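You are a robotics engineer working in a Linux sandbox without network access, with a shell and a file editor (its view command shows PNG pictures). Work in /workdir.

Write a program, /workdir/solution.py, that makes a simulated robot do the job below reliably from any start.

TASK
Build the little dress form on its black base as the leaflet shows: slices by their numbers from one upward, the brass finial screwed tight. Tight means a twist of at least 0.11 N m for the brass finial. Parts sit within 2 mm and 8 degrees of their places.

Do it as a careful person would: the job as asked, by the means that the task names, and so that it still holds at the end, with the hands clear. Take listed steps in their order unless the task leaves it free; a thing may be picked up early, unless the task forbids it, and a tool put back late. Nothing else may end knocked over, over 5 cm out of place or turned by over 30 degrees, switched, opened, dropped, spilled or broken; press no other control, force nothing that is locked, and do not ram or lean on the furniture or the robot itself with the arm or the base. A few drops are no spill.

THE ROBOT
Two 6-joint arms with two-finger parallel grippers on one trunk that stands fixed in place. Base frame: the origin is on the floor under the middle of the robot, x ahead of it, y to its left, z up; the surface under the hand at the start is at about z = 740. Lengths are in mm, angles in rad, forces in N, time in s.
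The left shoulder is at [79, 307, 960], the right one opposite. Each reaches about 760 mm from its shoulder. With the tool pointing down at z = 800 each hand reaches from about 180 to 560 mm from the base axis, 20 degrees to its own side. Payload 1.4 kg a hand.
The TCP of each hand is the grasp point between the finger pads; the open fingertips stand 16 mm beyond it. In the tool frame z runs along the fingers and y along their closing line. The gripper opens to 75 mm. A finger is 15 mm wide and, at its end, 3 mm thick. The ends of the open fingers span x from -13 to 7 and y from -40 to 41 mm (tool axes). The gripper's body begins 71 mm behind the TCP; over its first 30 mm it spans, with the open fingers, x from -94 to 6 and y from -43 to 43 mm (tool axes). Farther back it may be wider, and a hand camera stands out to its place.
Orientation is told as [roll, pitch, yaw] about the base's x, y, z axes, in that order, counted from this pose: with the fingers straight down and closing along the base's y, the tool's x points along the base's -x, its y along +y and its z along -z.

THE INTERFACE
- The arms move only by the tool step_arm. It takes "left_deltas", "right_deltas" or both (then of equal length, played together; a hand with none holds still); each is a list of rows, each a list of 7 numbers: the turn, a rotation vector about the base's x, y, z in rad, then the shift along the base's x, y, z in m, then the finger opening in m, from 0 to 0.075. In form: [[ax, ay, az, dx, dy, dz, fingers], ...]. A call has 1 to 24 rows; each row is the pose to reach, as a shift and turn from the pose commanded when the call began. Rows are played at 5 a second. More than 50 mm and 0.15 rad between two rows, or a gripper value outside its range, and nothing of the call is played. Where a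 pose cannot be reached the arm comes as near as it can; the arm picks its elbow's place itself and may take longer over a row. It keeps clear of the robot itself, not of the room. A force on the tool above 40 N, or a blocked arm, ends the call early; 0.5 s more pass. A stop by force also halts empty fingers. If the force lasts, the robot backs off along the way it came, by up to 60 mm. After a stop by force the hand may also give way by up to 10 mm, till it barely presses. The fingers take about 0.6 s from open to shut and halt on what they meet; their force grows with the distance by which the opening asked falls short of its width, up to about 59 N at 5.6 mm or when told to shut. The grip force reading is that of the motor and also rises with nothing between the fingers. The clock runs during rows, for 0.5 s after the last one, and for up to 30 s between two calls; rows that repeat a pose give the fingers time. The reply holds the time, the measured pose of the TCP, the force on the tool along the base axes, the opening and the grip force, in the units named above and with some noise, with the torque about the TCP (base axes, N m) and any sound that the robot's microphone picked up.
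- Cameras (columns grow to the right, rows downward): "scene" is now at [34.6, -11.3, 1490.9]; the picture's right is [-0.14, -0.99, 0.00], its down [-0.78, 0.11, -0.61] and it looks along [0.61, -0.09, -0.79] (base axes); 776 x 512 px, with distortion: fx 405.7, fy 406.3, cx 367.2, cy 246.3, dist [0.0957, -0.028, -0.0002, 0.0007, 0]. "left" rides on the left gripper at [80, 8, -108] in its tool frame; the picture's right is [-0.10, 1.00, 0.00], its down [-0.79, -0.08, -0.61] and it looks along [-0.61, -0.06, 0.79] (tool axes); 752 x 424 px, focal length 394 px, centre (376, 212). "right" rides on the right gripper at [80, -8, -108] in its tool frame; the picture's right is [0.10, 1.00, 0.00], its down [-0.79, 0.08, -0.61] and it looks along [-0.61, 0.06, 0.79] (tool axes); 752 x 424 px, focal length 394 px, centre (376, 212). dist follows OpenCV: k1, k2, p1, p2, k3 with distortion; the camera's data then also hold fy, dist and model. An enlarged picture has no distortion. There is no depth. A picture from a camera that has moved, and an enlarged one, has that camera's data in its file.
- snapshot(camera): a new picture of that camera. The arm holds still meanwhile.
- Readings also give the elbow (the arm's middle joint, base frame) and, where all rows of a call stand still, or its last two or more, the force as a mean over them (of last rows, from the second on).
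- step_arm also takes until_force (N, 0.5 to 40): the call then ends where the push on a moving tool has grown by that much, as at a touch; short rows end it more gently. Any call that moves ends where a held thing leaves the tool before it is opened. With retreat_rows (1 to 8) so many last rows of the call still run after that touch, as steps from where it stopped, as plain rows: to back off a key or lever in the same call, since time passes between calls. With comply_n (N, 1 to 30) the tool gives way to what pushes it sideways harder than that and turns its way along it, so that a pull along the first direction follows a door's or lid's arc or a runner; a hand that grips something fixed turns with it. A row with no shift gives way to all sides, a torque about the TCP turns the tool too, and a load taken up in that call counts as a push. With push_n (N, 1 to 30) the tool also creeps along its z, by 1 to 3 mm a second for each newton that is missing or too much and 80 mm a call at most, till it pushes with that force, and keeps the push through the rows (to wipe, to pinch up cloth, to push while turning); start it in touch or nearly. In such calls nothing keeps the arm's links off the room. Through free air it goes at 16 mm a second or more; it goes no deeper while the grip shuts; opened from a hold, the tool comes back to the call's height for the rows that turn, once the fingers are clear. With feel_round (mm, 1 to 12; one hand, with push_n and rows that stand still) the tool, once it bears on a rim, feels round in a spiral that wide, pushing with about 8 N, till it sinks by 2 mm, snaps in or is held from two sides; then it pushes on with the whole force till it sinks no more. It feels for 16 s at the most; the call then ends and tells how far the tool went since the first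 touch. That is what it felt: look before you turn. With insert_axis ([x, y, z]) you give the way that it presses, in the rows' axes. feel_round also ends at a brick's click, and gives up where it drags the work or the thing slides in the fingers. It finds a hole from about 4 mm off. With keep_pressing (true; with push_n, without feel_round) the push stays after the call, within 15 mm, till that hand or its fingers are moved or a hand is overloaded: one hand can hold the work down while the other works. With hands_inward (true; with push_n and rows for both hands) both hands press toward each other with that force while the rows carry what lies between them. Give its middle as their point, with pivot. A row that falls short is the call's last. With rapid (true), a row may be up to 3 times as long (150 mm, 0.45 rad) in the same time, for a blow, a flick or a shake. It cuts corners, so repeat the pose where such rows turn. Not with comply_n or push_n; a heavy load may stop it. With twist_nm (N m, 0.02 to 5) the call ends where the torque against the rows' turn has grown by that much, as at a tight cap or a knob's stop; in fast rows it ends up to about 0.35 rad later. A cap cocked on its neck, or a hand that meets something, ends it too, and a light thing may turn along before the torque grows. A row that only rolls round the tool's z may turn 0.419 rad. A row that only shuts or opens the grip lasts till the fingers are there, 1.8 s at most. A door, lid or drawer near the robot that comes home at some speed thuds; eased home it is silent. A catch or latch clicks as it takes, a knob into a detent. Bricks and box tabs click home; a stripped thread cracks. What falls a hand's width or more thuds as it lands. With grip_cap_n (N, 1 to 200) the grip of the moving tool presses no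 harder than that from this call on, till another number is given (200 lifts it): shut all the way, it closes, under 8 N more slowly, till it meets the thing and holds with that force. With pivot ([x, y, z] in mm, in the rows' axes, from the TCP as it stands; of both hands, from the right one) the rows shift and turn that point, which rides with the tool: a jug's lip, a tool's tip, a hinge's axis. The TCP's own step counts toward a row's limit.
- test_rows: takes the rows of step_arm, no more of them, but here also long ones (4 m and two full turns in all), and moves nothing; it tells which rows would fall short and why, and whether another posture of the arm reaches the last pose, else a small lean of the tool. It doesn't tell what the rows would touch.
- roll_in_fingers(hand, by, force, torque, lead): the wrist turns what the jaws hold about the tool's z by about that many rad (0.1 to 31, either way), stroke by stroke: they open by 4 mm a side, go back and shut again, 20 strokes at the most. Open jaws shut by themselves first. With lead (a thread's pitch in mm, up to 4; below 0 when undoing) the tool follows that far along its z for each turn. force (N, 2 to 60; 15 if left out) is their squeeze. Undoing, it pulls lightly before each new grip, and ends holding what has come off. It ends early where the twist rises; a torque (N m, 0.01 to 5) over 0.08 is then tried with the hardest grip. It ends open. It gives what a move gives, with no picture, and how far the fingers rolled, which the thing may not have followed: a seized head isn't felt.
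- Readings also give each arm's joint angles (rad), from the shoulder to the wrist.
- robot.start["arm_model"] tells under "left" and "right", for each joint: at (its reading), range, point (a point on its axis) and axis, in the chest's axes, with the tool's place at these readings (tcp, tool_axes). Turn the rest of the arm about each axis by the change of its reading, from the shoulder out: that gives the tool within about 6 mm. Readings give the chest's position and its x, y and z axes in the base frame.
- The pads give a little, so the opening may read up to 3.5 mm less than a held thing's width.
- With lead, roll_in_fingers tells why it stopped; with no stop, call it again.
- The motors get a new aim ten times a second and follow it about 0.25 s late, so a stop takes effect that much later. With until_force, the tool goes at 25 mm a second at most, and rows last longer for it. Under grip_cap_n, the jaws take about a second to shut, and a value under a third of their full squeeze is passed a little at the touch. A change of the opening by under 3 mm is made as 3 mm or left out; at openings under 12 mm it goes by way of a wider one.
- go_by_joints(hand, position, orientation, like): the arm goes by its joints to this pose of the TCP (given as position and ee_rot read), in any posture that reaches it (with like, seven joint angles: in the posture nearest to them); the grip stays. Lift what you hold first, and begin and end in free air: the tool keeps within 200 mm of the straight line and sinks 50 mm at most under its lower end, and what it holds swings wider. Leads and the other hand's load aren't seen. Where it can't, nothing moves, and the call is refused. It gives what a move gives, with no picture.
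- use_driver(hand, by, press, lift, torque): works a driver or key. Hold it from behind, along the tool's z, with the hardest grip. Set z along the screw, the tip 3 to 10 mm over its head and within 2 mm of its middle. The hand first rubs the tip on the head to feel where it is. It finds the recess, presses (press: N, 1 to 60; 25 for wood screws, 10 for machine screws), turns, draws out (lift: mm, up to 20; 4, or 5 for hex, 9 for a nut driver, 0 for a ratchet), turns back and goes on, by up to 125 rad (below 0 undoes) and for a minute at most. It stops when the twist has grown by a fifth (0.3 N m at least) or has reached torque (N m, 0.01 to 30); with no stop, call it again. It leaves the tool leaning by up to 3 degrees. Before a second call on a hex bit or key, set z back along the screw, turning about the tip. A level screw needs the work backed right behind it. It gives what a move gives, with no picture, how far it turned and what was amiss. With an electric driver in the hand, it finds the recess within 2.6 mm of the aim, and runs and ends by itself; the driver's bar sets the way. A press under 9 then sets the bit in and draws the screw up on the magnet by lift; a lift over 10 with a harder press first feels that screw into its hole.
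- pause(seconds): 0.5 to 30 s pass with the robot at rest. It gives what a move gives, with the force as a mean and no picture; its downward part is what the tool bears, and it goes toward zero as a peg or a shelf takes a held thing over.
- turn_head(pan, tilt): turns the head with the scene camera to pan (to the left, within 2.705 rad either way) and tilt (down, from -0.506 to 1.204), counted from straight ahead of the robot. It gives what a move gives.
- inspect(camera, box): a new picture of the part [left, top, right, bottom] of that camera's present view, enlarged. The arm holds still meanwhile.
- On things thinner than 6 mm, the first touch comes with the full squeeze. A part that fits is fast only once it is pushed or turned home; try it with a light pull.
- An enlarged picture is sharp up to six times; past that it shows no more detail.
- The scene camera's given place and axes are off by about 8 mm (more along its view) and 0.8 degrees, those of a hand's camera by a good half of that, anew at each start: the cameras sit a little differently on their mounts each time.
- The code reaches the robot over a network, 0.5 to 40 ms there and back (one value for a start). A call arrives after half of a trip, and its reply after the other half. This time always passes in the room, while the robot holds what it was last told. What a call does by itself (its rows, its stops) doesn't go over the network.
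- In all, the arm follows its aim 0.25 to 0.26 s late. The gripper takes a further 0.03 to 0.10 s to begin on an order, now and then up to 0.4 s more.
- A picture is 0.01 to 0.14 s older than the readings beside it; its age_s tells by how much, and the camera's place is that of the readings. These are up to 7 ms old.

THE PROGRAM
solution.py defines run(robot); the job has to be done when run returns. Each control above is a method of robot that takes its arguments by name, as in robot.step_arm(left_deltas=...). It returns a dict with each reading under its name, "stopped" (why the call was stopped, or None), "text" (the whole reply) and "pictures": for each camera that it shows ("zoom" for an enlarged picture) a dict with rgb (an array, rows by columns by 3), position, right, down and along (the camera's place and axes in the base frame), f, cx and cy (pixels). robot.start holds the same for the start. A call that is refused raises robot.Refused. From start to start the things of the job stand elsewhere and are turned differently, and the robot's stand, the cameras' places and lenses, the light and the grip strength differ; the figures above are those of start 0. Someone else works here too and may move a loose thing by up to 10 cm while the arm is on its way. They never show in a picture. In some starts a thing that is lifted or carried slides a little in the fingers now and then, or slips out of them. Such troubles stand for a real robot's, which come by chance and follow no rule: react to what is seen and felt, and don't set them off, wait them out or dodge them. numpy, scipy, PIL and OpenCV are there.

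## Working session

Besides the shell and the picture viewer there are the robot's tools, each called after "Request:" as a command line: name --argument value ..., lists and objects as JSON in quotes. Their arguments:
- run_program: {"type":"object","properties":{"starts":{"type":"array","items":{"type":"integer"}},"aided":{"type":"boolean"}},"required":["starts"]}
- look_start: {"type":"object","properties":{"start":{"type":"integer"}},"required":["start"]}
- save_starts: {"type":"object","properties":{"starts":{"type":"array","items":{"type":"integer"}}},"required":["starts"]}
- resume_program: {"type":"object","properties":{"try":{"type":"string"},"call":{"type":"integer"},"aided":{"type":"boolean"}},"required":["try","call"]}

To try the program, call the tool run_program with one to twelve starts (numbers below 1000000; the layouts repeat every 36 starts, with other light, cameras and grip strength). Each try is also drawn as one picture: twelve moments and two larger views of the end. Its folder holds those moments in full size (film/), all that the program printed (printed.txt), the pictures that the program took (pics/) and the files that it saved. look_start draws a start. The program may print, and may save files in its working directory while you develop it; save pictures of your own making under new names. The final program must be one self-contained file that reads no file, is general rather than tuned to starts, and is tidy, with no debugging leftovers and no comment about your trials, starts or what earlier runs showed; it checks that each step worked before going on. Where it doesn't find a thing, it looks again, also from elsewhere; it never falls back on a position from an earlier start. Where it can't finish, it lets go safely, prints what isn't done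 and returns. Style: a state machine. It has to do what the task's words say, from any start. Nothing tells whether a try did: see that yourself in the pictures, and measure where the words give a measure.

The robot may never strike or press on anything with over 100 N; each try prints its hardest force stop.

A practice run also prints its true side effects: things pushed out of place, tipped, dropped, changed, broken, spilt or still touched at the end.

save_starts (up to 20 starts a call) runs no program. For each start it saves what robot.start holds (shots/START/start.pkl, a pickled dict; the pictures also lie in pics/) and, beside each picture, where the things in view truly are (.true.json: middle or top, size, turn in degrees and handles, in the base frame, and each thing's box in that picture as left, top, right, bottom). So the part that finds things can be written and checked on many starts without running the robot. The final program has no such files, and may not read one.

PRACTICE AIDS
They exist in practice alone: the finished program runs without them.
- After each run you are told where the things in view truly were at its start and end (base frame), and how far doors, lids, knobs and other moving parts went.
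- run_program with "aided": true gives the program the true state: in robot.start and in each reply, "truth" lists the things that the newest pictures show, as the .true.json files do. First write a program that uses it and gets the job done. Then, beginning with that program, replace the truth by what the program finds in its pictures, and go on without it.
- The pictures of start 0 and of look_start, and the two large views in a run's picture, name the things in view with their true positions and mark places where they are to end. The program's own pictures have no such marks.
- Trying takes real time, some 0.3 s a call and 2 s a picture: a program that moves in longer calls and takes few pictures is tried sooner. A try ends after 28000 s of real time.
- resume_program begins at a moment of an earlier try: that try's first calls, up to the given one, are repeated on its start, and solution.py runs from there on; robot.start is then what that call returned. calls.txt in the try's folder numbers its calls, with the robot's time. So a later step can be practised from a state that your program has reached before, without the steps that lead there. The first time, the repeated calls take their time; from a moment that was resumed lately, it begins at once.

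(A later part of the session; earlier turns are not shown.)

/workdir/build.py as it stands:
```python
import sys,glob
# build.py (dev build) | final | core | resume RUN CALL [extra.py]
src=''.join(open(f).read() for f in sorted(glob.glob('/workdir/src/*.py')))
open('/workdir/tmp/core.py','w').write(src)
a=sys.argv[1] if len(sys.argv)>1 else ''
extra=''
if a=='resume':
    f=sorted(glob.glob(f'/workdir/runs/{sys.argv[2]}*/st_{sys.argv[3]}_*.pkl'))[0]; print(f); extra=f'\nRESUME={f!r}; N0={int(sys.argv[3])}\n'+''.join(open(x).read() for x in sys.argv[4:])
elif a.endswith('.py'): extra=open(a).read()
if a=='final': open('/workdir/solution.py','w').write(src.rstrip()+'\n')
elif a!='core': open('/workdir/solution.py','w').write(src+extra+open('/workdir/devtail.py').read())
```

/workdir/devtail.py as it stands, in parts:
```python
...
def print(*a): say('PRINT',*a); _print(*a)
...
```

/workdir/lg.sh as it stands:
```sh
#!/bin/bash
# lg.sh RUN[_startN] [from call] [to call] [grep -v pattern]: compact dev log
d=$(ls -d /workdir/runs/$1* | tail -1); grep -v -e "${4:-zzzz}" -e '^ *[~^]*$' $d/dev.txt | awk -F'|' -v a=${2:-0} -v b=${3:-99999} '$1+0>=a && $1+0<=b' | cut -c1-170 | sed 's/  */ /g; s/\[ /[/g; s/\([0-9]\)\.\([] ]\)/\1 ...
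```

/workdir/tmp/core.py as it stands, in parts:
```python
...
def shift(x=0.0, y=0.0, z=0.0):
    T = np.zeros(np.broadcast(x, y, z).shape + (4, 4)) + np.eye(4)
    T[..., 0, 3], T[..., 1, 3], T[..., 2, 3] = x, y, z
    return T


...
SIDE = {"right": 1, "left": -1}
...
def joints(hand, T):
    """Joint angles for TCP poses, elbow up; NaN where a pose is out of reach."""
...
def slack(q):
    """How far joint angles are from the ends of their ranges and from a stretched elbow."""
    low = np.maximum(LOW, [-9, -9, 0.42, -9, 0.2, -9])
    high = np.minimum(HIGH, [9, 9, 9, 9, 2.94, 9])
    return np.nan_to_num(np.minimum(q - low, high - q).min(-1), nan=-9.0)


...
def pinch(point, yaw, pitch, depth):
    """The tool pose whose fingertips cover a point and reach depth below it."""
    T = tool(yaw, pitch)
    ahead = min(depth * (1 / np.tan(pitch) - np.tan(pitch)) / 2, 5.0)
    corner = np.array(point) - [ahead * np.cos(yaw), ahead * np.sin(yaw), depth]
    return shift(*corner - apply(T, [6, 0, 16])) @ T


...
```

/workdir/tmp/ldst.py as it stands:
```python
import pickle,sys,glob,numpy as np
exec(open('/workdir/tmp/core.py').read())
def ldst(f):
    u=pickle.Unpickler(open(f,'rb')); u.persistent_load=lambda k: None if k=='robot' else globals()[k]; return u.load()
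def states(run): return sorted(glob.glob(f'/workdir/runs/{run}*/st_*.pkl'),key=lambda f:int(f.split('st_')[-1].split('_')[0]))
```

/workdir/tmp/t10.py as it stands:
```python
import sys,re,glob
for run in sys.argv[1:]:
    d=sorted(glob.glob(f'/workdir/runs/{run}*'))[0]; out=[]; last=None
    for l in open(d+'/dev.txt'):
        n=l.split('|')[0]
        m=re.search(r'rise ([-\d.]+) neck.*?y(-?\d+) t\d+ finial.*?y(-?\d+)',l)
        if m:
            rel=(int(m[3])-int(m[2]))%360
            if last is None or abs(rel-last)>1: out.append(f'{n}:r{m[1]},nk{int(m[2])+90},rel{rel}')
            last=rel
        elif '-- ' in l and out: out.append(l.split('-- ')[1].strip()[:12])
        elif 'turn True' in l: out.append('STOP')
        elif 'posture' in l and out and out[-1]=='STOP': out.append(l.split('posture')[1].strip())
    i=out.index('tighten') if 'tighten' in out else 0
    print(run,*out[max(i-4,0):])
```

Request:
run_program --starts '[2,5,6,7,8,11,1,9]' --aided true

```text
start 2: the program ran to its end; ended at 2024 s after 1332 calls; force stops 0; side effects: none; picture: runs/040_start2/film.png
truly, at the start (base frame, mm): bun foot middle [361.0, 236.0, 754.0], turned -44.0 degrees; turned stem middle [592.0, -92.0, 762.0], turned 20.0 degrees; hem plate middle [648.0, 212.0, 751.0], turned -69.0 degrees; form slice middle [428.0, -241.0, 753.0], turned 75.0 degrees; form slice middle [375.0, 126.0, 753.0], turned -74.0 degrees; form slice middle [307.0, -256.0, 753.0], turned -84.0 degrees; form slice middle [567.0, 330.0, 753.0], turned -109.0 degrees; form slice middle [513.0, -118.0, 753.0], turned 8.0 degrees; form slice middle [505.0, 169.0, 753.0], turned -112.0 degrees; form slice middle [629.0, -274.0, 753.0], turned -118.0 degrees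; form slice middle [637.0, 90.0, 753.0], turned 55.0 degrees; form slice middle [383.0, -121.0, 753.0], turned 61.0 degrees; shoulder piece middle [453.0, 490.0, 753.0], turned -90.0 degrees; form neck middle [576.0, -186.0, 757.0], turned -143.0 degrees; neck disc middle [393.0, 425.0, 744.0], turned -148.0 degrees; brass finial middle [562.0, -408.0, 750.0], turned 151.0 degrees
truly, at the end (base frame, mm): bun foot middle [495.0, 10.0, 773.0], turned -90.0 degrees; turned stem middle [495.0, 10.0, 799.0], turned -90.0 degrees; hem plate middle [494.0, 10.0, 822.0], turned -89.0 degrees; form slice middle [496.0, 10.0, 838.0], turned -89.0 degrees; form slice middle [496.0, 10.0, 856.0], turned -89.0 degrees; form slice middle [496.0, 11.0, 874.0], turned -90.0 degrees; form slice middle [496.0, 11.0, 892.0], turned -89.0 degrees; form slice middle [494.0, 11.0, 910.0], turned -89.0 degrees; form slice middle [493.0, 11.0, 928.0], turned -87.0 degrees; form slice middle [490.0, 12.0, 946.0], turned -89.0 degrees; form slice middle [491.0, 11.0, 964.0], turned -88.0 degrees; form slice middle [493.0, 12.0, 982.0], turned -88.0 degrees; shoulder piece middle [496.0, 12.0, 1000.0], turned -89.0 degrees; form neck middle [496.0, 12.0, 1021.0], turned -89.0 degrees; neck disc middle [496.0, 11.0, 1027.0], turned 175.0 degrees; brass finial middle [496.0, 12.0, 1045.0], turned 141.0 degrees
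stem: the stem is not where it was last seen
slice 8: the slice 8 has left the fingers
neck: the neck is not where it was last seen
finial: the jaws shut to 30.2 mm on something 21.8 mm wide
finial: the jaws shut to 30.1 mm on something 21.8 mm wide
Built, with the finial tight; the top stands 0.9 mm and 2 degrees off.

start 5: the program ran to its end; ended at 1561 s after 1069 calls; force stops 0; side effects: none; picture: runs/040_start5/film.png
truly, at the start (base frame, mm): bun foot middle [440.0, 258.0, 754.0], turned -49.0 degrees; turned stem middle [658.0, -15.0, 762.0], turned 42.0 degrees; hem plate middle [575.0, -262.0, 751.0], turned 84.0 degrees; form slice middle [507.0, -429.0, 753.0], turned -20.0 degrees; form slice middle [369.0, -58.0, 753.0], turned 73.0 degrees; form slice middle [346.0, -432.0, 753.0], turned -93.0 degrees; form slice middle [647.0, 125.0, 753.0], turned 94.0 degrees; form slice middle [466.0, -220.0, 753.0], turned -89.0 degrees; form slice middle [551.0, 182.0, 753.0], turned -51.0 degrees; form slice middle [617.0, -360.0, 753.0], turned -6.0 degrees; form slice middle [490.0, 40.0, 753.0], turned -92.0 degrees; form slice middle [371.0, -308.0, 753.0], turned -133.0 degrees; shoulder piece middle [613.0, 363.0, 753.0], turned 90.0 degrees; form neck middle [615.0, -479.0, 757.0], turned -123.0 degrees; neck disc middle [366.0, 83.0, 744.0], turned -93.0 degrees; brass finial middle [421.0, -506.0, 750.0], turned -125.0 degrees
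truly, at the end (base frame, mm): bun foot middle [495.0, -90.0, 773.0], turned -91.0 degrees; turned stem middle [495.0, -90.0, 799.0], turned -91.0 degrees; hem plate middle [494.0, -90.0, 822.0], turned -91.0 degrees; form slice middle [496.0, -90.0, 838.0], turned -94.0 degrees; form slice middle [496.0, -90.0, 856.0], turned -95.0 degrees; form slice middle [496.0, -90.0, 874.0], turned -95.0 degrees; form slice middle [496.0, -89.0, 892.0], turned -94.0 degrees; form slice middle [494.0, -89.0, 910.0], turned -94.0 degrees; form slice middle [493.0, -89.0, 928.0], turned -94.0 degrees; form slice middle [490.0, -90.0, 946.0], turned -92.0 degrees; form slice middle [491.0, -90.0, 964.0], turned -91.0 degrees; form slice middle [493.0, -90.0, 982.0], turned -91.0 degrees; shoulder piece middle [496.0, -90.0, 1000.0], turned -91.0 degrees; form neck middle [495.0, -90.0, 1021.0], turned -91.0 degrees; neck disc middle [495.0, -90.0, 1027.0], turned -142.0 degrees; brass finial middle [495.0, -90.0, 1045.0], turned 113.0 degrees
stem: the stack is not where it was last seen
slice 8: the stack is not where it was last seen
slice 8: the stack is not where it was last seen
Built, with the finial tight; the top stands 0.5 mm and 0 degrees off.

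start 6: the program ran to its end; ended at 1891 s after 1303 calls; force stops 0; side effects: none; picture: runs/040_start6/film.png
truly, at the start (base frame, mm): bun foot middle [381.0, 122.0, 754.0], turned 109.0 degrees; turned stem middle [669.0, -296.0, 762.0], turned 4.0 degrees; hem plate middle [350.0, -134.0, 751.0], turned 158.0 degrees; form slice middle [461.0, -448.0, 753.0], turned -90.0 degrees; form slice middle [402.0, -7.0, 753.0], turned -116.0 degrees; form slice middle [445.0, -293.0, 753.0], turned -99.0 degrees; form slice middle [618.0, -60.0, 753.0], turned 0.0 degrees; form slice middle [534.0, -275.0, 753.0], turned 85.0 degrees; form slice middle [599.0, 104.0, 753.0], turned -118.0 degrees; form slice middle [508.0, 23.0, 753.0], turned 89.0 degrees; form slice middle [353.0, -257.0, 753.0], turned -67.0 degrees; shoulder piece middle [574.0, 222.0, 753.0], turned 60.0 degrees; form neck middle [524.0, -559.0, 757.0], turned 133.0 degrees; neck disc middle [436.0, 263.0, 744.0], turned 177.0 degrees; brass finial middle [351.0, -474.0, 750.0], turned 146.0 degrees; form base middle [495.0, -140.0, 755.0], turned -90.0 degrees
truly, at the end (base frame, mm): bun foot middle [495.0, -140.0, 773.0], turned -90.0 degrees; turned stem middle [494.0, -140.0, 799.0], turned -91.0 degrees; hem plate middle [494.0, -140.0, 822.0], turned -92.0 degrees; form slice middle [495.0, -141.0, 838.0], turned -92.0 degrees; form slice middle [495.0, -141.0, 856.0], turned -92.0 degrees; form slice middle [495.0, -141.0, 874.0], turned -94.0 degrees; form slice middle [495.0, -141.0, 892.0], turned -96.0 degrees; form slice middle [494.0, -140.0, 910.0], turned -96.0 degrees; form slice middle [493.0, -141.0, 928.0], turned -96.0 degrees; form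 slice middle [490.0, -141.0, 946.0], turned -94.0 degrees; form slice middle [490.0, -141.0, 964.0], turned -92.0 degrees; form slice middle [492.0, -141.0, 982.0], turned -92.0 degrees; shoulder piece middle [496.0, -141.0, 1000.0], turned -93.0 degrees; form neck middle [495.0, -140.0, 1021.0], turned -93.0 degrees; neck disc middle [495.0, -141.0, 1027.0], turned 164.0 degrees; brass finial middle [495.0, -140.0, 1045.0], turned 136.0 degrees
foot: the foot is not where it was last seen
slice 5: it does not sit on its seat
slice 8: no free way for the right arm
slice 8: no free way for the right arm
finial: it has come loose
Built, with the finial tight; the top stands 0.6 mm and -3 degrees off.

start 7: the program ran to its end; ended at 1565 s after 1034 calls; force stops 0; side effects: none; picture: runs/040_start7/film.png
truly, at the start (base frame, mm): bun foot middle [305.0, 188.0, 754.0], turned 4.0 degrees; turned stem middle [457.0, -360.0, 762.0], turned -98.0 degrees; hem plate middle [516.0, -184.0, 751.0], turned 100.0 degrees; form slice middle [354.0, -450.0, 753.0], turned -136.0 degrees; form slice middle [263.0, -41.0, 753.0], turned -9.0 degrees; form slice middle [264.0, -339.0, 753.0], turned -177.0 degrees; form slice middle [599.0, 151.0, 753.0], turned 169.0 degrees; form slice middle [391.0, -204.0, 753.0], turned 178.0 degrees; form slice middle [497.0, 180.0, 753.0], turned -88.0 degrees; form slice middle [506.0, 37.0, 753.0], turned -130.0 degrees; form slice middle [263.0, -177.0, 753.0], turned 48.0 degrees; shoulder piece middle [268.0, 343.0, 753.0], turned 119.0 degrees; form neck middle [234.0, -479.0, 757.0], turned -168.0 degrees; neck disc middle [412.0, 123.0, 744.0], turned 177.0 degrees; brass finial middle [522.0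, -481.0, 750.0], turned 165.0 degrees; form base middle [395.0, -90.0, 755.0], turned -90.0 degrees
truly, at the end (base frame, mm): bun foot middle [395.0, -90.0, 773.0], turned -91.0 degrees; turned stem middle [394.0, -90.0, 799.0], turned -91.0 degrees; hem plate middle [394.0, -90.0, 822.0], turned -90.0 degrees; form slice middle [395.0, -90.0, 838.0], turned -90.0 degrees; form slice middle [396.0, -90.0, 856.0], turned -91.0 degrees; form slice middle [395.0, -89.0, 874.0], turned -91.0 degrees; form slice middle [395.0, -89.0, 892.0], turned -93.0 degrees; form slice middle [393.0, -89.0, 910.0], turned -92.0 degrees; form slice middle [393.0, -89.0, 928.0], turned -92.0 degrees; form slice middle [390.0, -89.0, 946.0], turned -92.0 degrees; form slice middle [391.0, -89.0, 964.0], turned -93.0 degrees; form slice middle [393.0, -89.0, 982.0], turned -94.0 degrees; shoulder piece middle [396.0, -89.0, 1000.0], turned -95.0 degrees; form neck middle [395.0, -90.0, 1021.0], turned -95.0 degrees; neck disc middle [395.0, -90.0, 1027.0], turned 174.0 degrees; brass finial middle [395.0, -90.0, 1045.0], turned 122.0 degrees
stem: the stem is not where it was last seen
finial: the fingers do not get to it
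finial: right hand out of reach, approached as far as the arm can: row 5 (row 5: joint 4 at its end (1 is at the shoulder); short by 6.0 mm and 0.0 rad)
Built, with the finial tight; the top stands 0.7 mm and -6 degrees off.

start 8: the program ran to its end; ended at 1582 s after 1052 calls; force stops 0; side effects: none; picture: runs/040_start8/film.png
truly, at the start (base frame, mm): bun foot middle [316.0, 150.0, 754.0], turned 52.0 degrees; turned stem middle [558.0, -167.0, 762.0], turned -42.0 degrees; hem plate middle [615.0, -1.0, 751.0], turned -72.0 degrees; form slice middle [427.0, -397.0, 753.0], turned -98.0 degrees; form slice middle [321.0, -35.0, 753.0], turned 102.0 degrees; form slice middle [330.0, -375.0, 753.0], turned -59.0 degrees; form slice middle [497.0, 61.0, 753.0], turned 90.0 degrees; form slice middle [371.0, -226.0, 753.0], turned 20.0 degrees; form slice middle [505.0, 190.0, 753.0], turned 90.0 degrees; form slice middle [569.0, -279.0, 753.0], turned 84.0 degrees; form slice middle [412.0, 103.0, 753.0], turned -105.0 degrees; form slice middle [262.0, -176.0, 753.0], turned 67.0 degrees; shoulder piece middle [431.0, 322.0, 753.0], turned 38.0 degrees; form neck middle [498.0, -286.0, 757.0], turned 78.0 degrees; neck disc middle [586.0, 105.0, 744.0], turned -35.0 degrees; brass finial middle [525.0, -509.0, 750.0], turned -59.0 degrees
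truly, at the end (base frame, mm): bun foot middle [445.0, -90.0, 773.0], turned -90.0 degrees; turned stem middle [445.0, -91.0, 799.0], turned -90.0 degrees; hem plate middle [444.0, -91.0, 822.0], turned -90.0 degrees; form slice middle [446.0, -92.0, 838.0], turned -89.0 degrees; form slice middle [447.0, -92.0, 856.0], turned -88.0 degrees; form slice middle [447.0, -92.0, 874.0], turned -86.0 degrees; form slice middle [446.0, -92.0, 892.0], turned -87.0 degrees; form slice middle [444.0, -92.0, 910.0], turned -87.0 degrees; form slice middle [444.0, -92.0, 928.0], turned -87.0 degrees; form slice middle [441.0, -93.0, 946.0], turned -85.0 degrees; form slice middle [441.0, -93.0, 964.0], turned -86.0 degrees; form slice middle [443.0, -92.0, 982.0], turned -87.0 degrees; shoulder piece middle [447.0, -92.0, 1000.0], turned -87.0 degrees; form neck middle [446.0, -92.0, 1021.0], turned -88.0 degrees; neck disc middle [445.0, -92.0, 1027.0], turned -86.0 degrees; brass finial middle [446.0, -92.0, 1045.0], turned 127.0 degrees
Built, with the finial tight; the top stands 2.2 mm and 4 degrees off.

start 11: the program ran to its end; ended at 1928 s after 1245 calls; force stops 0; side effects: none; picture: runs/040_start11/film.png
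truly, at the start (base frame, mm): bun foot middle [537.0, -32.0, 754.0], turned -9.0 degrees; turned stem middle [587.0, -208.0, 762.0], turned 159.0 degrees; hem plate middle [314.0, -171.0, 751.0], turned -74.0 degrees; form slice middle [437.0, -407.0, 753.0], turned 140.0 degrees; form slice middle [315.0, 54.0, 753.0], turned 144.0 degrees; form slice middle [337.0, -421.0, 753.0], turned 87.0 degrees; form slice middle [588.0, 60.0, 753.0], turned 15.0 degrees; form slice middle [489.0, -264.0, 753.0], turned 10.0 degrees; form slice middle [476.0, 120.0, 753.0], turned -74.0 degrees; form slice middle [564.0, -454.0, 753.0], turned -78.0 degrees; form slice middle [460.0, 17.0, 753.0], turned 85.0 degrees; form slice middle [327.0, -289.0, 753.0], turned -179.0 degrees; shoulder piece middle [381.0, 263.0, 753.0], turned -158.0 degrees; form neck middle [411.0, -541.0, 757.0], turned -124.0 degrees; neck disc middle [402.0, 120.0, 744.0], turned -75.0 degrees; brass finial middle [354.0, -585.0, 750.0], turned -115.0 degrees
truly, at the end (base frame, mm): bun foot middle [445.0, -141.0, 773.0], turned -90.0 degrees; turned stem middle [444.0, -141.0, 799.0], turned -90.0 degrees; hem plate middle [444.0, -141.0, 822.0], turned -90.0 degrees; form slice middle [445.0, -142.0, 838.0], turned -91.0 degrees; form slice middle [445.0, -142.0, 856.0], turned -92.0 degrees; form slice middle [445.0, -142.0, 874.0], turned -92.0 degrees; form slice middle [444.0, -142.0, 892.0], turned -94.0 degrees; form slice middle [443.0, -142.0, 910.0], turned -95.0 degrees; form slice middle [443.0, -142.0, 928.0], turned -95.0 degrees; form slice middle [440.0, -142.0, 946.0], turned -93.0 degrees; form slice middle [440.0, -142.0, 964.0], turned -94.0 degrees; form slice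 middle [442.0, -141.0, 982.0], turned -96.0 degrees; shoulder piece middle [445.0, -141.0, 1000.0], turned -97.0 degrees; form neck middle [444.0, -141.0, 1021.0], turned -97.0 degrees; neck disc middle [444.0, -141.0, 1027.0], turned 2.0 degrees; brass finial middle [444.0, -141.0, 1045.0], turned 92.0 degrees
finial: it has come loose
finial: it has come loose
finial: stopped in row 18 (right hand): the held thing left the tool; the commanded pose is now the measured one
Built, with the finial tight; the top stands 1.0 mm and -6 degrees off.

start 1: the program ran to its end; ended at 2271 s after 1480 calls; force stops 0; side effects: none; picture: runs/040_start1/film.png
truly, at the start (base frame, mm): bun foot middle [434.0, 351.0, 754.0], turned -99.0 degrees; turned stem middle [337.0, -196.0, 762.0], turned -139.0 degrees; hem plate middle [609.0, -120.0, 751.0], turned -153.0 degrees; form slice middle [449.0, -292.0, 753.0], turned -94.0 degrees; form slice middle [358.0, 37.0, 753.0], turned 164.0 degrees; form slice middle [348.0, -302.0, 753.0], turned 155.0 degrees; form slice middle [550.0, 315.0, 753.0], turned -74.0 degrees; form slice middle [478.0, -116.0, 753.0], turned -149.0 degrees; form slice middle [385.0, 213.0, 753.0], turned -121.0 degrees; form slice middle [538.0, -286.0, 753.0], turned 9.0 degrees; form slice middle [494.0, 143.0, 753.0], turned 154.0 degrees; form slice middle [361.0, -86.0, 753.0], turned -30.0 degrees; shoulder piece middle [404.0, 505.0, 753.0], turned 144.0 degrees; form neck middle [451.0, -394.0, 757.0], turned 136.0 degrees; neck disc middle [352.0, 128.0, 744.0], turned 140.0 degrees; brass finial middle [582.0, -391.0, 750.0], turned -150.0 degrees
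truly, at the end (base frame, mm): bun foot middle [495.0, 10.0, 773.0], turned -91.0 degrees; turned stem middle [494.0, 10.0, 799.0], turned -91.0 degrees; hem plate middle [494.0, 9.0, 822.0], turned -92.0 degrees; form slice middle [496.0, 9.0, 838.0], turned -90.0 degrees; form slice middle [496.0, 9.0, 856.0], turned -89.0 degrees; form slice middle [496.0, 9.0, 874.0], turned -90.0 degrees; form slice middle [495.0, 10.0, 892.0], turned -89.0 degrees; form slice middle [493.0, 10.0, 910.0], turned -90.0 degrees; form slice middle [493.0, 9.0, 928.0], turned -90.0 degrees; form slice middle [489.0, 9.0, 946.0], turned -92.0 degrees; form slice middle [490.0, 10.0, 964.0], turned -95.0 degrees; form slice middle [492.0, 10.0, 982.0], turned -97.0 degrees; shoulder piece middle [495.0, 9.0, 1000.0], turned -99.0 degrees; form neck middle [494.0, 10.0, 1021.0], turned -98.0 degrees; neck disc middle [495.0, 9.0, 1027.0], turned 63.0 degrees; brass finial middle [494.0, 10.0, 1045.0], turned 67.0 degrees
finial: it has come loose
finial: right hand out of reach, approached as far as the arm can: row 1 (row 1: the arm can't take that pose from this posture; short by 12.0 mm and 0.017 rad)
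finial: it has come loose
finial: right hand out of reach, approached as far as the arm can: row 1 (row 1: the arm can't take that pose from this posture; short by 19.0 mm and 0.087 rad)
finial: right hand out of reach, approached as far as the arm can: row 2 (row 2: the arm can't take that pose from this posture; short by 9.0 mm and 0.035 rad)
finial: the jaws shut to 30.1 mm on something 21.8 mm wide
finial: it has come loose
finial: right hand out of reach, approached as far as the arm can: row 2 (row 2: the arm can't take that pose from this posture; short by 10.0 mm and 0.035 rad)
Built, with the finial tight; the top stands 1.0 mm and -4 degrees off.

start 9: the program ran to its end; ended at 1456 s after 1022 calls; force stops 0; side effects: none; picture: runs/040_start9/film.png
truly, at the start (base frame, mm): bun foot middle [330.0, 59.0, 754.0], turned -150.0 degrees; turned stem middle [305.0, -182.0, 762.0], turned -172.0 degrees; hem plate middle [537.0, -322.0, 751.0], turned -1.0 degrees; form slice middle [478.0, -504.0, 753.0], turned 67.0 degrees; form slice middle [323.0, -63.0, 753.0], turned -69.0 degrees; form slice middle [279.0, -480.0, 753.0], turned 152.0 degrees; form slice middle [641.0, -21.0, 753.0], turned 167.0 degrees; form slice middle [425.0, -378.0, 753.0], turned -89.0 degrees; form slice middle [606.0, -149.0, 753.0], turned -57.0 degrees; form slice middle [591.0, -483.0, 753.0], turned 107.0 degrees; form slice middle [418.0, -14.0, 753.0], turned -79.0 degrees; form slice middle [321.0, -312.0, 753.0], turned -157.0 degrees; shoulder piece middle [342.0, 213.0, 753.0], turned -100.0 degrees; form neck middle [383.0, -627.0, 757.0], turned 142.0 degrees; neck disc middle [521.0, 127.0, 744.0], turned 66.0 degrees; brass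 finial middle [447.0, -599.0, 750.0], turned -88.0 degrees
truly, at the end (base frame, mm): bun foot middle [445.0, -190.0, 773.0], turned -90.0 degrees; turned stem middle [444.0, -190.0, 799.0], turned -90.0 degrees; hem plate middle [444.0, -191.0, 822.0], turned -90.0 degrees; form slice middle [446.0, -191.0, 838.0], turned -90.0 degrees; form slice middle [446.0, -191.0, 856.0], turned -91.0 degrees; form slice middle [446.0, -191.0, 874.0], turned -91.0 degrees; form slice middle [445.0, -191.0, 892.0], turned -90.0 degrees; form slice middle [444.0, -191.0, 910.0], turned -92.0 degrees; form slice middle [443.0, -191.0, 928.0], turned -90.0 degrees; form slice middle [440.0, -190.0, 946.0], turned -89.0 degrees; form slice middle [440.0, -190.0, 964.0], turned -90.0 degrees; form slice middle [442.0, -190.0, 982.0], turned -91.0 degrees; shoulder piece middle [446.0, -190.0, 1000.0], turned -91.0 degrees; form neck middle [445.0, -190.0, 1021.0], turned -91.0 degrees; neck disc middle [445.0, -191.0, 1027.0], turned 68.0 degrees; brass finial middle [445.0, -190.0, 1045.0], turned 121.0 degrees
Built, with the finial tight; the top stands 1.1 mm and 0 degrees off.
```

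```bash
cd /workdir; for s in 1 11; do echo start $s; ./lg.sh 040_start$s\$ >/dev/null 2>&1; grep -v '^ *[~^]*$' runs/040_start$s/dev.txt | sed -n '/-- tighten/,$p' | grep -e posture -e "turn " -e PRINT -e "grip" | cut -c1-125 | sed 's/  */ /g; s/\[ /[/g' | head -60; done; python3 tmp/t10.py 040_start1/ 040_start11 040_start6 040_start7 040_start8 | cut -c1-1200
```

```text
start 1
983|383|1403 grip 20.8 21.8 30 0.73
991|384|1423 grip 21.1 21.8 30 0.78
992|384|1433 turn True yaw 5 [2.8, 3.6, 3.3] [-0.07, 0.02, 0.12]
994|386|1433 posture 54 35 [1.8 3.7] -65.1 s5:96,13,-37 s7:97,13,-49 s9:97,13,-59 nk:97,14,-71 fl:97,15,96
1001|389|1441 posture 52 46 [2.7 1.5] -37.3 s5:96,12,-24 s7:96,12,-30 s9:98,12,-35 nk:98,12,-40 fl:98,12,127
1006|390|1451 grip 20.8 21.8 15 0.71
1010|390|1469 turn False yaw 35 [7.0, 2.2, 1.8] [-0.08, 0.09, 0.13]
1016|393|1475 posture 51 45 [0.8 -0.6] -0.2 s5:94,11,-5 s7:95,11,-4 s9:95,10,-4 nk:95,10,-4 fl:95,10,162
1031|395|1496 grip 20.5 21.8 15 0.62
1032|395|1500 turn False yaw 32 [2.2, 0.2, 0.1] [0.06, -0.07, 0.14]
1045|401|1512 posture 51 45 [1.6 -0.8] -13.0 s5:94,10,-5 s7:95,10,-5 s9:95,10,-8 nk:96,10,-9 fl:96,10,158
1046|401|1514 PRINT finial: it has come loose
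1066|406|1545 TEXT right hand out of reach, approached as far as the arm can: row 1 (row 1: the arm can't take that pose from
1067|406|1546 PRINT finial: right hand out of reach, approached as far as the arm can: row 1 (row 1: the arm can't take that 
1081|411|1571 grip 21.1 21.8 30 0.76
1088|412|1592 grip 20.2 21.8 30 0.79
1089|412|1597 turn True yaw 46 [-2.0, -1.9, 0.7] [0.01, -0.02, 0.08]
1091|414|1597 posture 55 48 [0.9 2.5] -61.0 s5:95,12,-35 s7:96,12,-46 s9:96,12,-55 nk:96,13,-66 fl:95,13,100
1098|417|1605 posture 53 45 [2.2 0.3] -34.0 s5:96,11,-23 s7:96,11,-28 s9:97,12,-34 nk:97,11,-36 fl:97,11,130
1116|419|1631 grip 20.5 21.8 15 0.73
1120|419|1650 turn False yaw 33 [8.1, 4.3, 3.3] [-0.13, 0.14, 0.13]
1126|422|1657 posture 52 45 [1.2 -2.2] -4.1 s5:95,10,-6 s7:95,10,-4 s9:95,10,-6 nk:96,9,-6 fl:96,9,160
1138|423|1675 grip 20.5 21.8 15 0.78
1142|423|1692 turn False yaw 31 [-7.9, -7.4, -0.2] [0.11, -0.1, 0.14]
1148|426|1698 posture 52 49 [0.6 0.3] -9.3 s5:95,10,-8 s7:96,10,-11 s9:96,12,-11 nk:95,11,-10 fl:95,11,156
1154|427|1709 grip 21.1 21.8 15 0.62
1158|427|1726 turn False yaw 31 [-7.6, -6.0, -4.6] [0.09, -0.09, 0.13]
1164|430|1733 posture 52 50 [-1.6 -0.5] -11.8 s5:94,10,-10 s7:93,10,-11 s9:93,11,-10 nk:93,10,-8 fl:93,10,158
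1165|430|1735 PRINT finial: it has come loose
1180|435|1759 grip 21.1 21.8 30 0.77
1194|436|1789 TEXT right hand out of reach, approached as far as the arm can: row 1 (row 1: the arm can't take that pose from
1195|436|1790 PRINT finial: right hand out of reach, approached as far as the arm can: row 1 (row 1: the arm can't take that 
1197|436|1794 TEXT right hand out of reach, approached as far as the arm can: row 2 (row 2: the arm can't take that pose from
1198|436|1794 PRINT finial: right hand out of reach, approached as far as the arm can: row 2 (row 2: the arm can't take that 
1214|441|1823 x grip
1214|441|1823 PRINT finial: the jaws shut to 30.1 mm on something 21.8 mm wide
1232|446|1852 grip 20.5 21.8 30 0.75
1233|446|1858 turn True yaw 44 [0.3, -1.1, -0.3] [-0.03, -0.03, 0.06]
1235|448|1858 posture 55 53 [1.2 4.1] -62.5 s5:95,13,-36 s7:96,14,-47 s9:96,14,-57 nk:96,15,-68 fl:96,15,98
1242|451|1865 posture 54 54 [2.1 1. ] -35.8 s5:96,11,-23 s7:96,11,-28 s9:98,12,-34 nk:97,12,-38 fl:97,12,128
1249|452|1878 grip 20.8 21.8 15 0.72
1253|452|1895 turn False yaw 34 [7.1, 3.5, 3.0] [-0.07, 0.08, 0.14]
1259|455|1902 posture 52 44 [-0.9 -0.8] -2.0 s5:93,11,-6 s7:93,11,-3 s9:93,11,-5 nk:93,10,-4 fl:93,10,161
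1265|456|1912 grip 20.5 21.8 15 0.71
1266|456|1916 turn False yaw 32 [-6.5, -6.5, -1.2] [0.1, -0.12, 0.13]
1281|462|1930 posture 52 50 [-1.2 -1.5] -7.3 s5:93,11,-6 s7:93,11,-5 s9:93,10,-8 nk:93,9,-9 fl:93,9,157
1288|463|1942 grip 21.1 21.8 15 0.75
1291|463|1958 turn False yaw 31 [-6.2, -6.9, 0.0] [0.11, -0.09, 0.15]
1297|466|1964 posture 53 53 [-0.7 -0. ] -12.2 s5:94,10,-10 s7:94,10,-8 s9:94,11,-10 nk:94,11,-8 fl:94,11,157
1298|466|1966 PRINT finial: it has come loose
1314|471|1993 grip 21.1 21.8 30 0.76
1315|471|2003 turn True yaw 0 [6.7, 9.0, 6.5] [-0.1, 0.1, 0.1]
1317|473|2003 x posture 56 16
1328|474|2019 grip 20.2 21.8 30 0.75
1329|474|2024 turn True yaw 5 [2.7, 2.4, 2.3] [-0.06, 0.04, 0.09]
1331|476|2024 x posture 54 25
1342|477|2040 TEXT right hand out of reach, approached as far as the arm can: row 2 (row 2: the arm can't take that pose from
1343|477|2041 PRINT finial: right hand out of reach, approached as far as the arm can: row 2 (row 2: the arm can't take that 
1359|482|2068 grip 21.1 21.8 30 0.8
1360|482|2074 turn True yaw 40 [0.6, 0.4, 0.1] [-0.05, 0.05, 0.08]
start 11
939|382|1360 grip 20.5 21.8 30 0.71
949|383|1382 grip 20.8 21.8 30 0.68
950|383|1392 turn True yaw -1 [2.3, 2.9, 3.1] [-0.07, -0.01, 0.06]
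952|385|1392 posture 49 29 [-0.5 5.8] -55.9 s5:45,64,-34 s7:45,64,-45 s9:45,64,-55 nk:46,66,-65 fl:46,66,125
958|386|1400 grip 20.5 21.8 30 0.79
959|386|1405 turn True yaw -9 [1.8, 2.4, 1.7] [-0.07, 0.02, 0.08]
961|388|1405 x posture 50 25
967|389|1415 grip 21.1 21.8 30 0.73
968|389|1420 turn True yaw 29 [-0.7, 0.9, 0.4] [-0.02, -0.04, 0.09]
970|391|1420 posture 48 43 [2.3 6.3] -62.6 s5:46,64,-37 s7:47,65,-48 s9:47,65,-58 nk:47,66,-69 fl:47,67,121
977|394|1428 posture 50 41 [2.5 2.6] -36.1 s5:46,62,-23 s7:46,62,-29 s9:48,62,-34 nk:48,62,-39 fl:48,62,151
982|395|1438 grip 20.8 21.8 15 0.58
986|395|1456 turn False yaw 21 [5.8, -0.2, 2.5] [-0.07, 0.08, 0.18]
992|398|1462 posture 46 48 [-0.5 -3. ] -3.4 s5:43,58,-5 s7:44,58,-3 s9:44,58,-5 nk:44,57,-5 fl:44,57,186
1001|399|1476 grip 21.1 21.8 15 0.68
1004|399|1492 turn False yaw 18 [-2.7, -2.4, 0.7] [0.02, -0.12, 0.17]
1010|402|1498 posture 46 49 [-1.2 -1. ] -7.9 s5:43,59,-10 s7:43,58,-10 s9:43,58,-9 nk:43,59,-9 fl:43,59,182
1016|403|1508 grip 21.1 21.8 15 0.52
1019|403|1524 turn False yaw 18 [-4.3, -4.6, -0.6] [0.06, -0.1, 0.14]
1025|406|1530 posture 44 53 [-2.1 -0.5] -8.9 s5:43,59,-9 s7:43,58,-9 s9:42,60,-9 nk:42,59,-9 fl:42,59,181
1031|407|1541 grip 21.1 21.8 15 0.58
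1034|407|1557 turn False yaw 18 [-4.9, -3.7, -0.2] [0.04, -0.1, 0.17]
1040|410|1564 posture 44 40 [-0.4 1.4] -9.9 s5:44,60,-12 s7:44,60,-13 s9:44,61,-9 nk:45,61,-9 fl:45,61,182
1044|411|1571 grip 21.1 21.8 15 0.65
1047|411|1587 turn False yaw 18 [-4.0, -3.8, 0.0] [0.07, -0.09, 0.16]
1053|414|1594 posture 46 45 [2.2 0.3] -12.8 s5:44,61,-12 s7:45,60,-9 s9:46,60,-8 nk:46,60,-9 fl:46,60,181
1054|414|1595 PRINT finial: it has come loose
1073|419|1626 grip 21.4 21.8 12 0.67
1087|420|1651 grip 20.5 21.8 30 0.74
1088|420|1657 turn True yaw 32 [-0.9, 0.7, -0.6] [-0.01, -0.11, 0.02]
1090|422|1657 posture 49 45 [3.5 6.1] -58.3 s5:46,64,-34 s7:47,64,-45 s9:48,66,-54 nk:48,66,-65 fl:48,67,125
1097|425|1665 posture 49 40 [3.5 1.7] -37.1 s5:46,61,-23 s7:46,61,-28 s9:48,62,-34 nk:48,62,-36 fl:48,62,154
1104|426|1677 grip 21.1 21.8 15 0.7
1108|426|1695 turn False yaw 22 [7.7, 0.2, 2.5] [0.02, -0.1, 0.15]
1114|429|1701 posture 45 40 [-0.2 -3.4] -2.5 s5:43,57,-5 s7:43,57,-3 s9:44,57,-5 nk:44,56,-4 fl:44,56,186
1121|430|1712 grip 20.8 21.8 15 0.54
1124|430|1728 turn False yaw 18 [-4.9, -5.2, -0.1] [0.03, -0.1, 0.15]
1130|433|1734 posture 46 45 [-1.3 -2.2] -10.1 s5:43,57,-6 s7:42,57,-6 s9:42,57,-6 nk:43,58,-6 fl:43,58,184
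1131|433|1736 PRINT finial: it has come loose
1146|438|1760 grip 21.1 21.8 30 0.77
1147|438|1770 turn True yaw -8 [2.8, 3.1, 2.7] [-0.09, 0.02, 0.02]
1149|440|1770 x posture 49 15
1161|441|1787 grip 20.5 21.8 30 0.75
1162|441|1791 turn True yaw -8 [3.4, 2.9, 2.8] [-0.03, -0.01, 0.1]
1164|443|1791 x posture 51 21
1173|444|1806 grip 21.1 21.8 30 0.71
1175|444|1815 PRINT finial: stopped in row 18 (right hand): the held thing left the tool; the commanded pose is now the measu
1191|449|1839 grip 20.8 21.8 30 0.72
1192|449|1845 turn True yaw 24 [-0.4, 0.3, 0.3] [0.0, 0.0, 0.06]
1194|451|1845 posture 50 35 [2.8 3.8] -57.5 s5:46,63,-35 s7:47,63,-45 s9:48,63,-55 nk:48,64,-66 fl:48,64,124
1201|454|1853 posture 48 51 [3. 2.2] -36.3 s5:46,61,-23 s7:46,61,-28 s9:48,62,-34 nk:48,62,-36 fl:48,62,154
1206|455|1862 grip 20.8 21.8 15 0.69
1210|455|1880 turn False yaw 21 [5.2, 0.3, 2.1] [-0.03, 0.04, 0.15]
1216|458|1886 posture 45 41 [-0.5 -1.2] -1.0 s5:43,58,-5 s7:44,58,-3 s9:43,59,-4 nk:44,59,-4 fl:44,59,186
1223|459|1898 grip 20.8 21.8 15 0.77
1224|459|1902 turn False yaw 18 [2.6, -1.3, 0.3] [-0.01, -0.11, 0.19]
1238|465|1915 posture 46 44 [-0.5 -0.6] -4.3 s5:43,58,-5 s7:44,58,-3 s9:44,59,-6 nk:44,59,-7 fl:44,59,182
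1245|467|1928 posture 46 45 [-0.8 -0.6] -6.4 s5:43,58,-5 s7:44,58,-3 s9:44,59,-6 nk:44,59,-7 fl:44,59,182
1245|467|1928 PRINT Built, with the finial tight; the top stands 1.0 mm and -6 degrees off.Traceback (most recent call last):
  File "/workdir/tmp/t10.py", line 4, in <module>
    for l in open(d+'/dev.txt'):
             ~~~~^^^^^^^^^^^^^^
NotADirectoryError: [Errno 20] Not a directory: '/workdir/runs/040_start1/calls.txt/dev.txt'
```

```bash
cd /workdir/tmp; python3 ../build.py core; cat > t11.py <<'E'
from ldst import *
np.set_printoptions(precision=2,suppress=True,linewidth=220)
yaws=np.radians(np.arange(-120,121,3))
for base in [(395,-90),(395,-190),(395,160),(445,-90),(445,-190),(495,10),(495,-90),(495,-140),(445,10),(545,-40)]:
    print(base)
    for hand in SIDE:
      out=[]
      for pitch in (45,55,62,70,78):
        T=np.array([shift(*base,1035)@pinch((0,0,9.),y,np.radians(pitch),5.) for y in yaws]); Q=joints(hand,T)
        s=''
        for lim in (0.56,0.85):
            ok=(slack(Q)>0.14)&(Q[:,2]>lim)
            s+=' %d..%d'%tuple(np.degrees(yaws[ok][[0,-1]]).round()) if ok.any() else ' -'
        out.append(f'{pitch}:{s}')
      print('  ',hand,' | '.join(out))
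E
python3 t11.py; cd ..; for s in 2 8 6 7; do echo start $s; grep -v '^ *[~^]*$' runs/040_start$s/dev.txt | sed -n '/-- tighten/,$p' | grep -e posture -e PRINT | cut -c1-115 | sed 's/  */ /g; s/\[ /[/g' | head -20; done
```

```text
(395, -90)
   right 45: -30..96 -30..96 | 55: -33..99 -33..99 | 62: -33..99 -33..99 | 70: -33..99 -33..99 | 78: -18..84 -18..84
   left 45: -99..0 -90..-9 | 55: -108..9 -102..3 | 62: -111..12 -108..9 | 70: -114..15 -111..15 | 78: -105..6 -105..6
(395, -190)
   right 45: -45..81 -45..81 | 55: -48..84 -48..84 | 62: -48..84 -48..84 | 70: -45..84 -45..84 | 78: -30..66 -30..66
   left 45: - - | 55: -90..-21 -78..-33 | 62: -102..-12 -93..-18 | 70: -108..-3 -105..-6 | 78: -114..3 -111..0
(395, 160)
   right 45: 33..75 - | 55: 12..96 18..90 | 62: 3..105 9..99 | 70: -3..111 0..108 | 78: -3..111 -3..111
   left 45: -87..42 -87..42 | 55: -87..42 -87..42 | 62: -87..42 -87..42 | 70: -87..42 -87..42 | 78: -72..27 -72..27
(445, -90)
   right 45: -33..90 -33..90 | 55: -36..93 -36..93 | 62: -39..96 -39..96 | 70: -39..96 -39..96 | 78: -24..81 -24..81
   left 45: -78..-12 -66..-27 | 55: -96..3 -90..-3 | 62: -102..12 -96..6 | 70: -108..15 -102..12 | 78: -102..12 -102..12
(445, -190)
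   right 45: -48..78 -48..78 | 55: -51..81 -51..81 | 62: -51..81 -51..81 | 70: -51..84 -51..84 | 78: -36..66 -36..66
   left 45: - - | 55: -69..-36 - | 62: -87..-18 -78..-27 | 70: -99..-6 -93..-12 | 78: -105..3 -102..-3
(495, 10)
   right 45: -6..75 6..66 | 55: -18..90 -12..84 | 62: -24..93 -18..90 | 70: -27..99 -24..96 | 78: -21..93 -21..93
   left 45: -78..12 -69..3 | 55: -90..24 -84..18 | 62: -96..27 -90..24 | 70: -99..30 -96..27 | 78: -90..21 -90..21
(495, -90)
   right 45: -30..81 -27..78 | 55: -36..87 -36..87 | 62: -39..90 -39..90 | 70: -42..93 -42..93 | 78: -30..81 -30..81
   left 45: - - | 55: -81..-3 -72..-12 | 62: -90..6 -84..0 | 70: -96..12 -93..9 | 78: -99..15 -99..15
(495, -140)
   right 45: -39..78 -39..78 | 55: -42..84 -42..84 | 62: -45..87 -45..87 | 70: -48..87 -48..87 | 78: -33..75 -33..75
   left 45: - - | 55: -66..-24 - | 62: -81..-9 -72..-18 | 70: -93..3 -87..-3 | 78: -102..9 -96..6
(445, 10)
   right 45: -15..93 -9..87 | 55: -21..99 -18..96 | 62: -24..102 -24..102 | 70: -27..105 -27..105 | 78: -15..93 -15..93
   left 45: -93..18 -90..15 | 55: -99..24 -99..24 | 62: -102..27 -102..27 | 70: -105..30 -105..30 | 78: -93..18 -93..18
(545, -40)
   right 45: -3..60 12..45 | 55: -21..78 -15..72 | 62: -27..84 -24..78 | 70: -33..90 -30..87 | 78: -30..84 -30..84
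   left 45: - - | 55: -69..0 -60..-12 | 62: -81..9 -75..3 | 70: -90..18 -84..15 | 78: -93..24 -93..21
start 2
1199|441|1795 posture 53 53 [1.6 4. ] -57.5 s5:95,13,-33 s7:96,14,-43 s9:96,15,-52 nk:97,15,-63 fl:97,15,168
1206|444|1802 posture 50 48 [1.6 0.4] -36.7 s5:96,11,-22 s7:96,11,-28 s9:98,12,-33 nk:97,12,-33 fl:97,12,198
1225|448|1842 posture 48 44 [-1.7 -3.2] 4.4 s5:93,9,0 s7:94,8,3 s9:94,8,5 nk:93,8,4 fl:93,8,235
1246|452|1882 posture 48 49 [-2.3 0.5] -0.3 s5:93,11,-2 s7:94,10,0 s9:93,11,0 nk:93,12,1 fl:93,12,231
1266|456|1921 posture 48 51 [1. -0.6] 0.1 s5:94,10,0 s7:95,10,2 s9:96,11,0 nk:96,11,0 fl:96,11,230
1289|463|1952 posture 48 46 [-1. -1.5] -0.2 s5:94,10,0 s7:95,10,1 s9:95,10,2 nk:94,10,2 fl:94,10,233
1311|470|1982 posture 47 48 [-1.9 -1.8] -1.2 s5:94,10,0 s7:94,10,0 s9:94,10,1 nk:93,10,1 fl:93,10,231
1326|474|2014 posture 49 51 [0.5 0.6] 1.7 s5:94,11,1 s7:94,12,1 s9:95,12,2 nk:96,12,1 fl:96,12,231
1332|476|2024 posture 51 48 [0.6 0.6] 2.0 s5:94,11,1 s7:94,12,1 s9:95,12,2 nk:96,12,1 fl:96,12,231
1332|476|2024 PRINT Built, with the finial tight; the top stands 0.9 mm and 2 degrees off.
start 8
954|404|1402 posture 48 43 [3.1 5.7] -59.6 s5:46,13,-35 s7:47,14,-45 s9:48,14,-55 nk:48,15,-66 fl:48,15,149
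961|407|1408 posture 48 47 [2.3 3.6] -35.2 s5:46,11,-23 s7:46,12,-28 s9:48,12,-34 nk:47,13,-37 fl:47,13,179
977|411|1443 posture 42 51 [-0.9 -1.7] -2.7 s5:43,8,-3 s7:44,8,-2 s9:44,9,-2 nk:44,8,-2 fl:44,8,213
992|415|1475 posture 47 50 [-1.8 0.4] 0.7 s5:43,8,-1 s7:43,9,-3 s9:43,9,0 nk:44,9,0 fl:44,9,215
1006|419|1506 posture 47 53 [-0.5 1.5] 1.1 s5:44,10,0 s7:44,10,-1 s9:44,10,0 nk:45,10,-1 fl:45,10,214
1026|426|1531 posture 48 52 [-2.6 1. ] -1.5 s5:44,10,0 s7:43,10,-1 s9:43,9,-2 nk:43,10,-1 fl:43,10,214
1045|430|1569 posture 47 49 [0.3 -1. ] 4.3 s5:44,8,3 s7:45,7,5 s9:45,8,3 nk:46,8,2 fl:46,8,217
1052|432|1582 posture 45 52 [0.3 -2.1] 4.0 s5:44,8,3 s7:45,7,5 s9:45,8,3 nk:46,8,2 fl:46,8,217
1052|432|1582 PRINT Built, with the finial tight; the top stands 2.2 mm and 4 degrees off.
start 6
1178|462|1655 posture 46 53 [2.5 4.9] -59.4 s5:96,63,-34 s7:97,64,-45 s9:97,64,-55 nk:97,65,-65 fl:97,65,164
1185|465|1662 posture 44 51 [1.7 1.7] -35.3 s5:96,62,-23 s7:96,62,-28 s9:98,62,-33 nk:96,62,-35 fl:96,62,194
1202|469|1698 posture 43 46 [-0.5 -2.4] -5.9 s5:93,59,-4 s7:93,58,-2 s9:94,58,-3 nk:94,58,-2 fl:94,58,227
1218|473|1732 posture 43 47 [-1.3 -1.2] 3.0 s5:93,59,0 s7:92,59,1 s9:93,59,3 nk:93,59,2 fl:93,59,231
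1237|477|1769 posture 42 47 [0.1 1.5] -10.5 s5:94,61,-13 s7:94,60,-10 s9:94,62,-11 nk:95,62,-11 fl:95,62,219
1238|477|1770 PRINT finial: it has come loose
1258|484|1805 posture 46 54 [1.5 5.1] -58.3 s5:95,64,-34 s7:96,64,-44 s9:96,65,-53 nk:96,66,-64 fl:96,66,165
1265|487|1812 posture 44 51 [1.8 1.4] -36.6 s5:96,62,-22 s7:96,62,-28 s9:98,62,-33 nk:96,62,-35 fl:96,62,194
1281|491|1847 posture 42 47 [-1.2 -4. ] 1.9 s5:93,58,0 s7:93,57,1 s9:93,57,2 nk:93,57,0 fl:93,57,229
1296|495|1878 posture 43 50 [0.1 -0.6] -2.8 s5:94,60,-6 s7:94,59,-4 s9:94,59,-2 nk:95,60,-3 fl:95,60,226
1303|497|1890 posture 45 53 [0.1 -0.6] -2.8 s5:94,60,-6 s7:94,59,-4 s9:94,59,-2 nk:95,60,-3 fl:95,60,226
1303|497|1890 PRINT Built, with the finial tight; the top stands 0.6 mm and -3 degrees off.
start 7
880|373|1298 posture 51 31 [0.3 8.6] -62.1 s5:95,16,-36 s7:96,17,-47 s9:96,18,-57 nk:96,20,-67 fl:96,21,149
887|376|1306 posture 44 51 [1.9 1.5] -38.0 s5:96,12,-23 s7:96,12,-28 s9:98,12,-34 nk:97,12,-37 fl:97,12,180
918|379|1349 PRINT finial: the fingers do not get to it
935|386|1372 posture 43 50 [1.8 1.4] -37.7 s5:96,12,-22 s7:96,12,-28 s9:98,12,-33 nk:97,12,-36 fl:97,12,181
957|390|1418 posture 44 48 [-2.2 -2.3] -4.1 s5:94,10,-4 s7:94,10,-5 s9:93,10,-5 nk:92,9,-3 fl:93,9,213
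979|394|1461 posture 44 43 [0.9 0.5] -0.6 s5:95,11,-2 s7:96,11,-2 s9:96,11,-3 nk:95,11,-3 fl:95,11,213
983|394|1467 PRINT finial: right hand out of reach, approached as far as the arm can: row 5 (row 5: joint 4 at its 
999|401|1489 posture 43 44 [0.8 0.8] -7.1 s5:95,11,-2 s7:96,11,-2 s9:96,11,-3 nk:95,12,-3 fl:95,12,214
1013|405|1521 posture 41 44 [3. -0.4] 11.8 s5:96,10,9 s7:97,10,7 s9:97,11,7 nk:97,10,8 fl:97,10,224
1027|409|1551 posture 43 43 [0.4 -0.4] 0.1 s5:93,11,-2 s7:94,11,-2 s9:95,11,-4 nk:95,10,-5 fl:95,10,212
1034|411|1564 posture 45 40 [-0.5 0.5] -5.6 s5:93,11,-2 s7:94,11,-2 s9:95,11,-4 nk:95,10,-5 fl:95,10,212
1034|411|1564 PRINT Built, with the finial tight; the top stands 0.7 mm and -6 degrees off.
```

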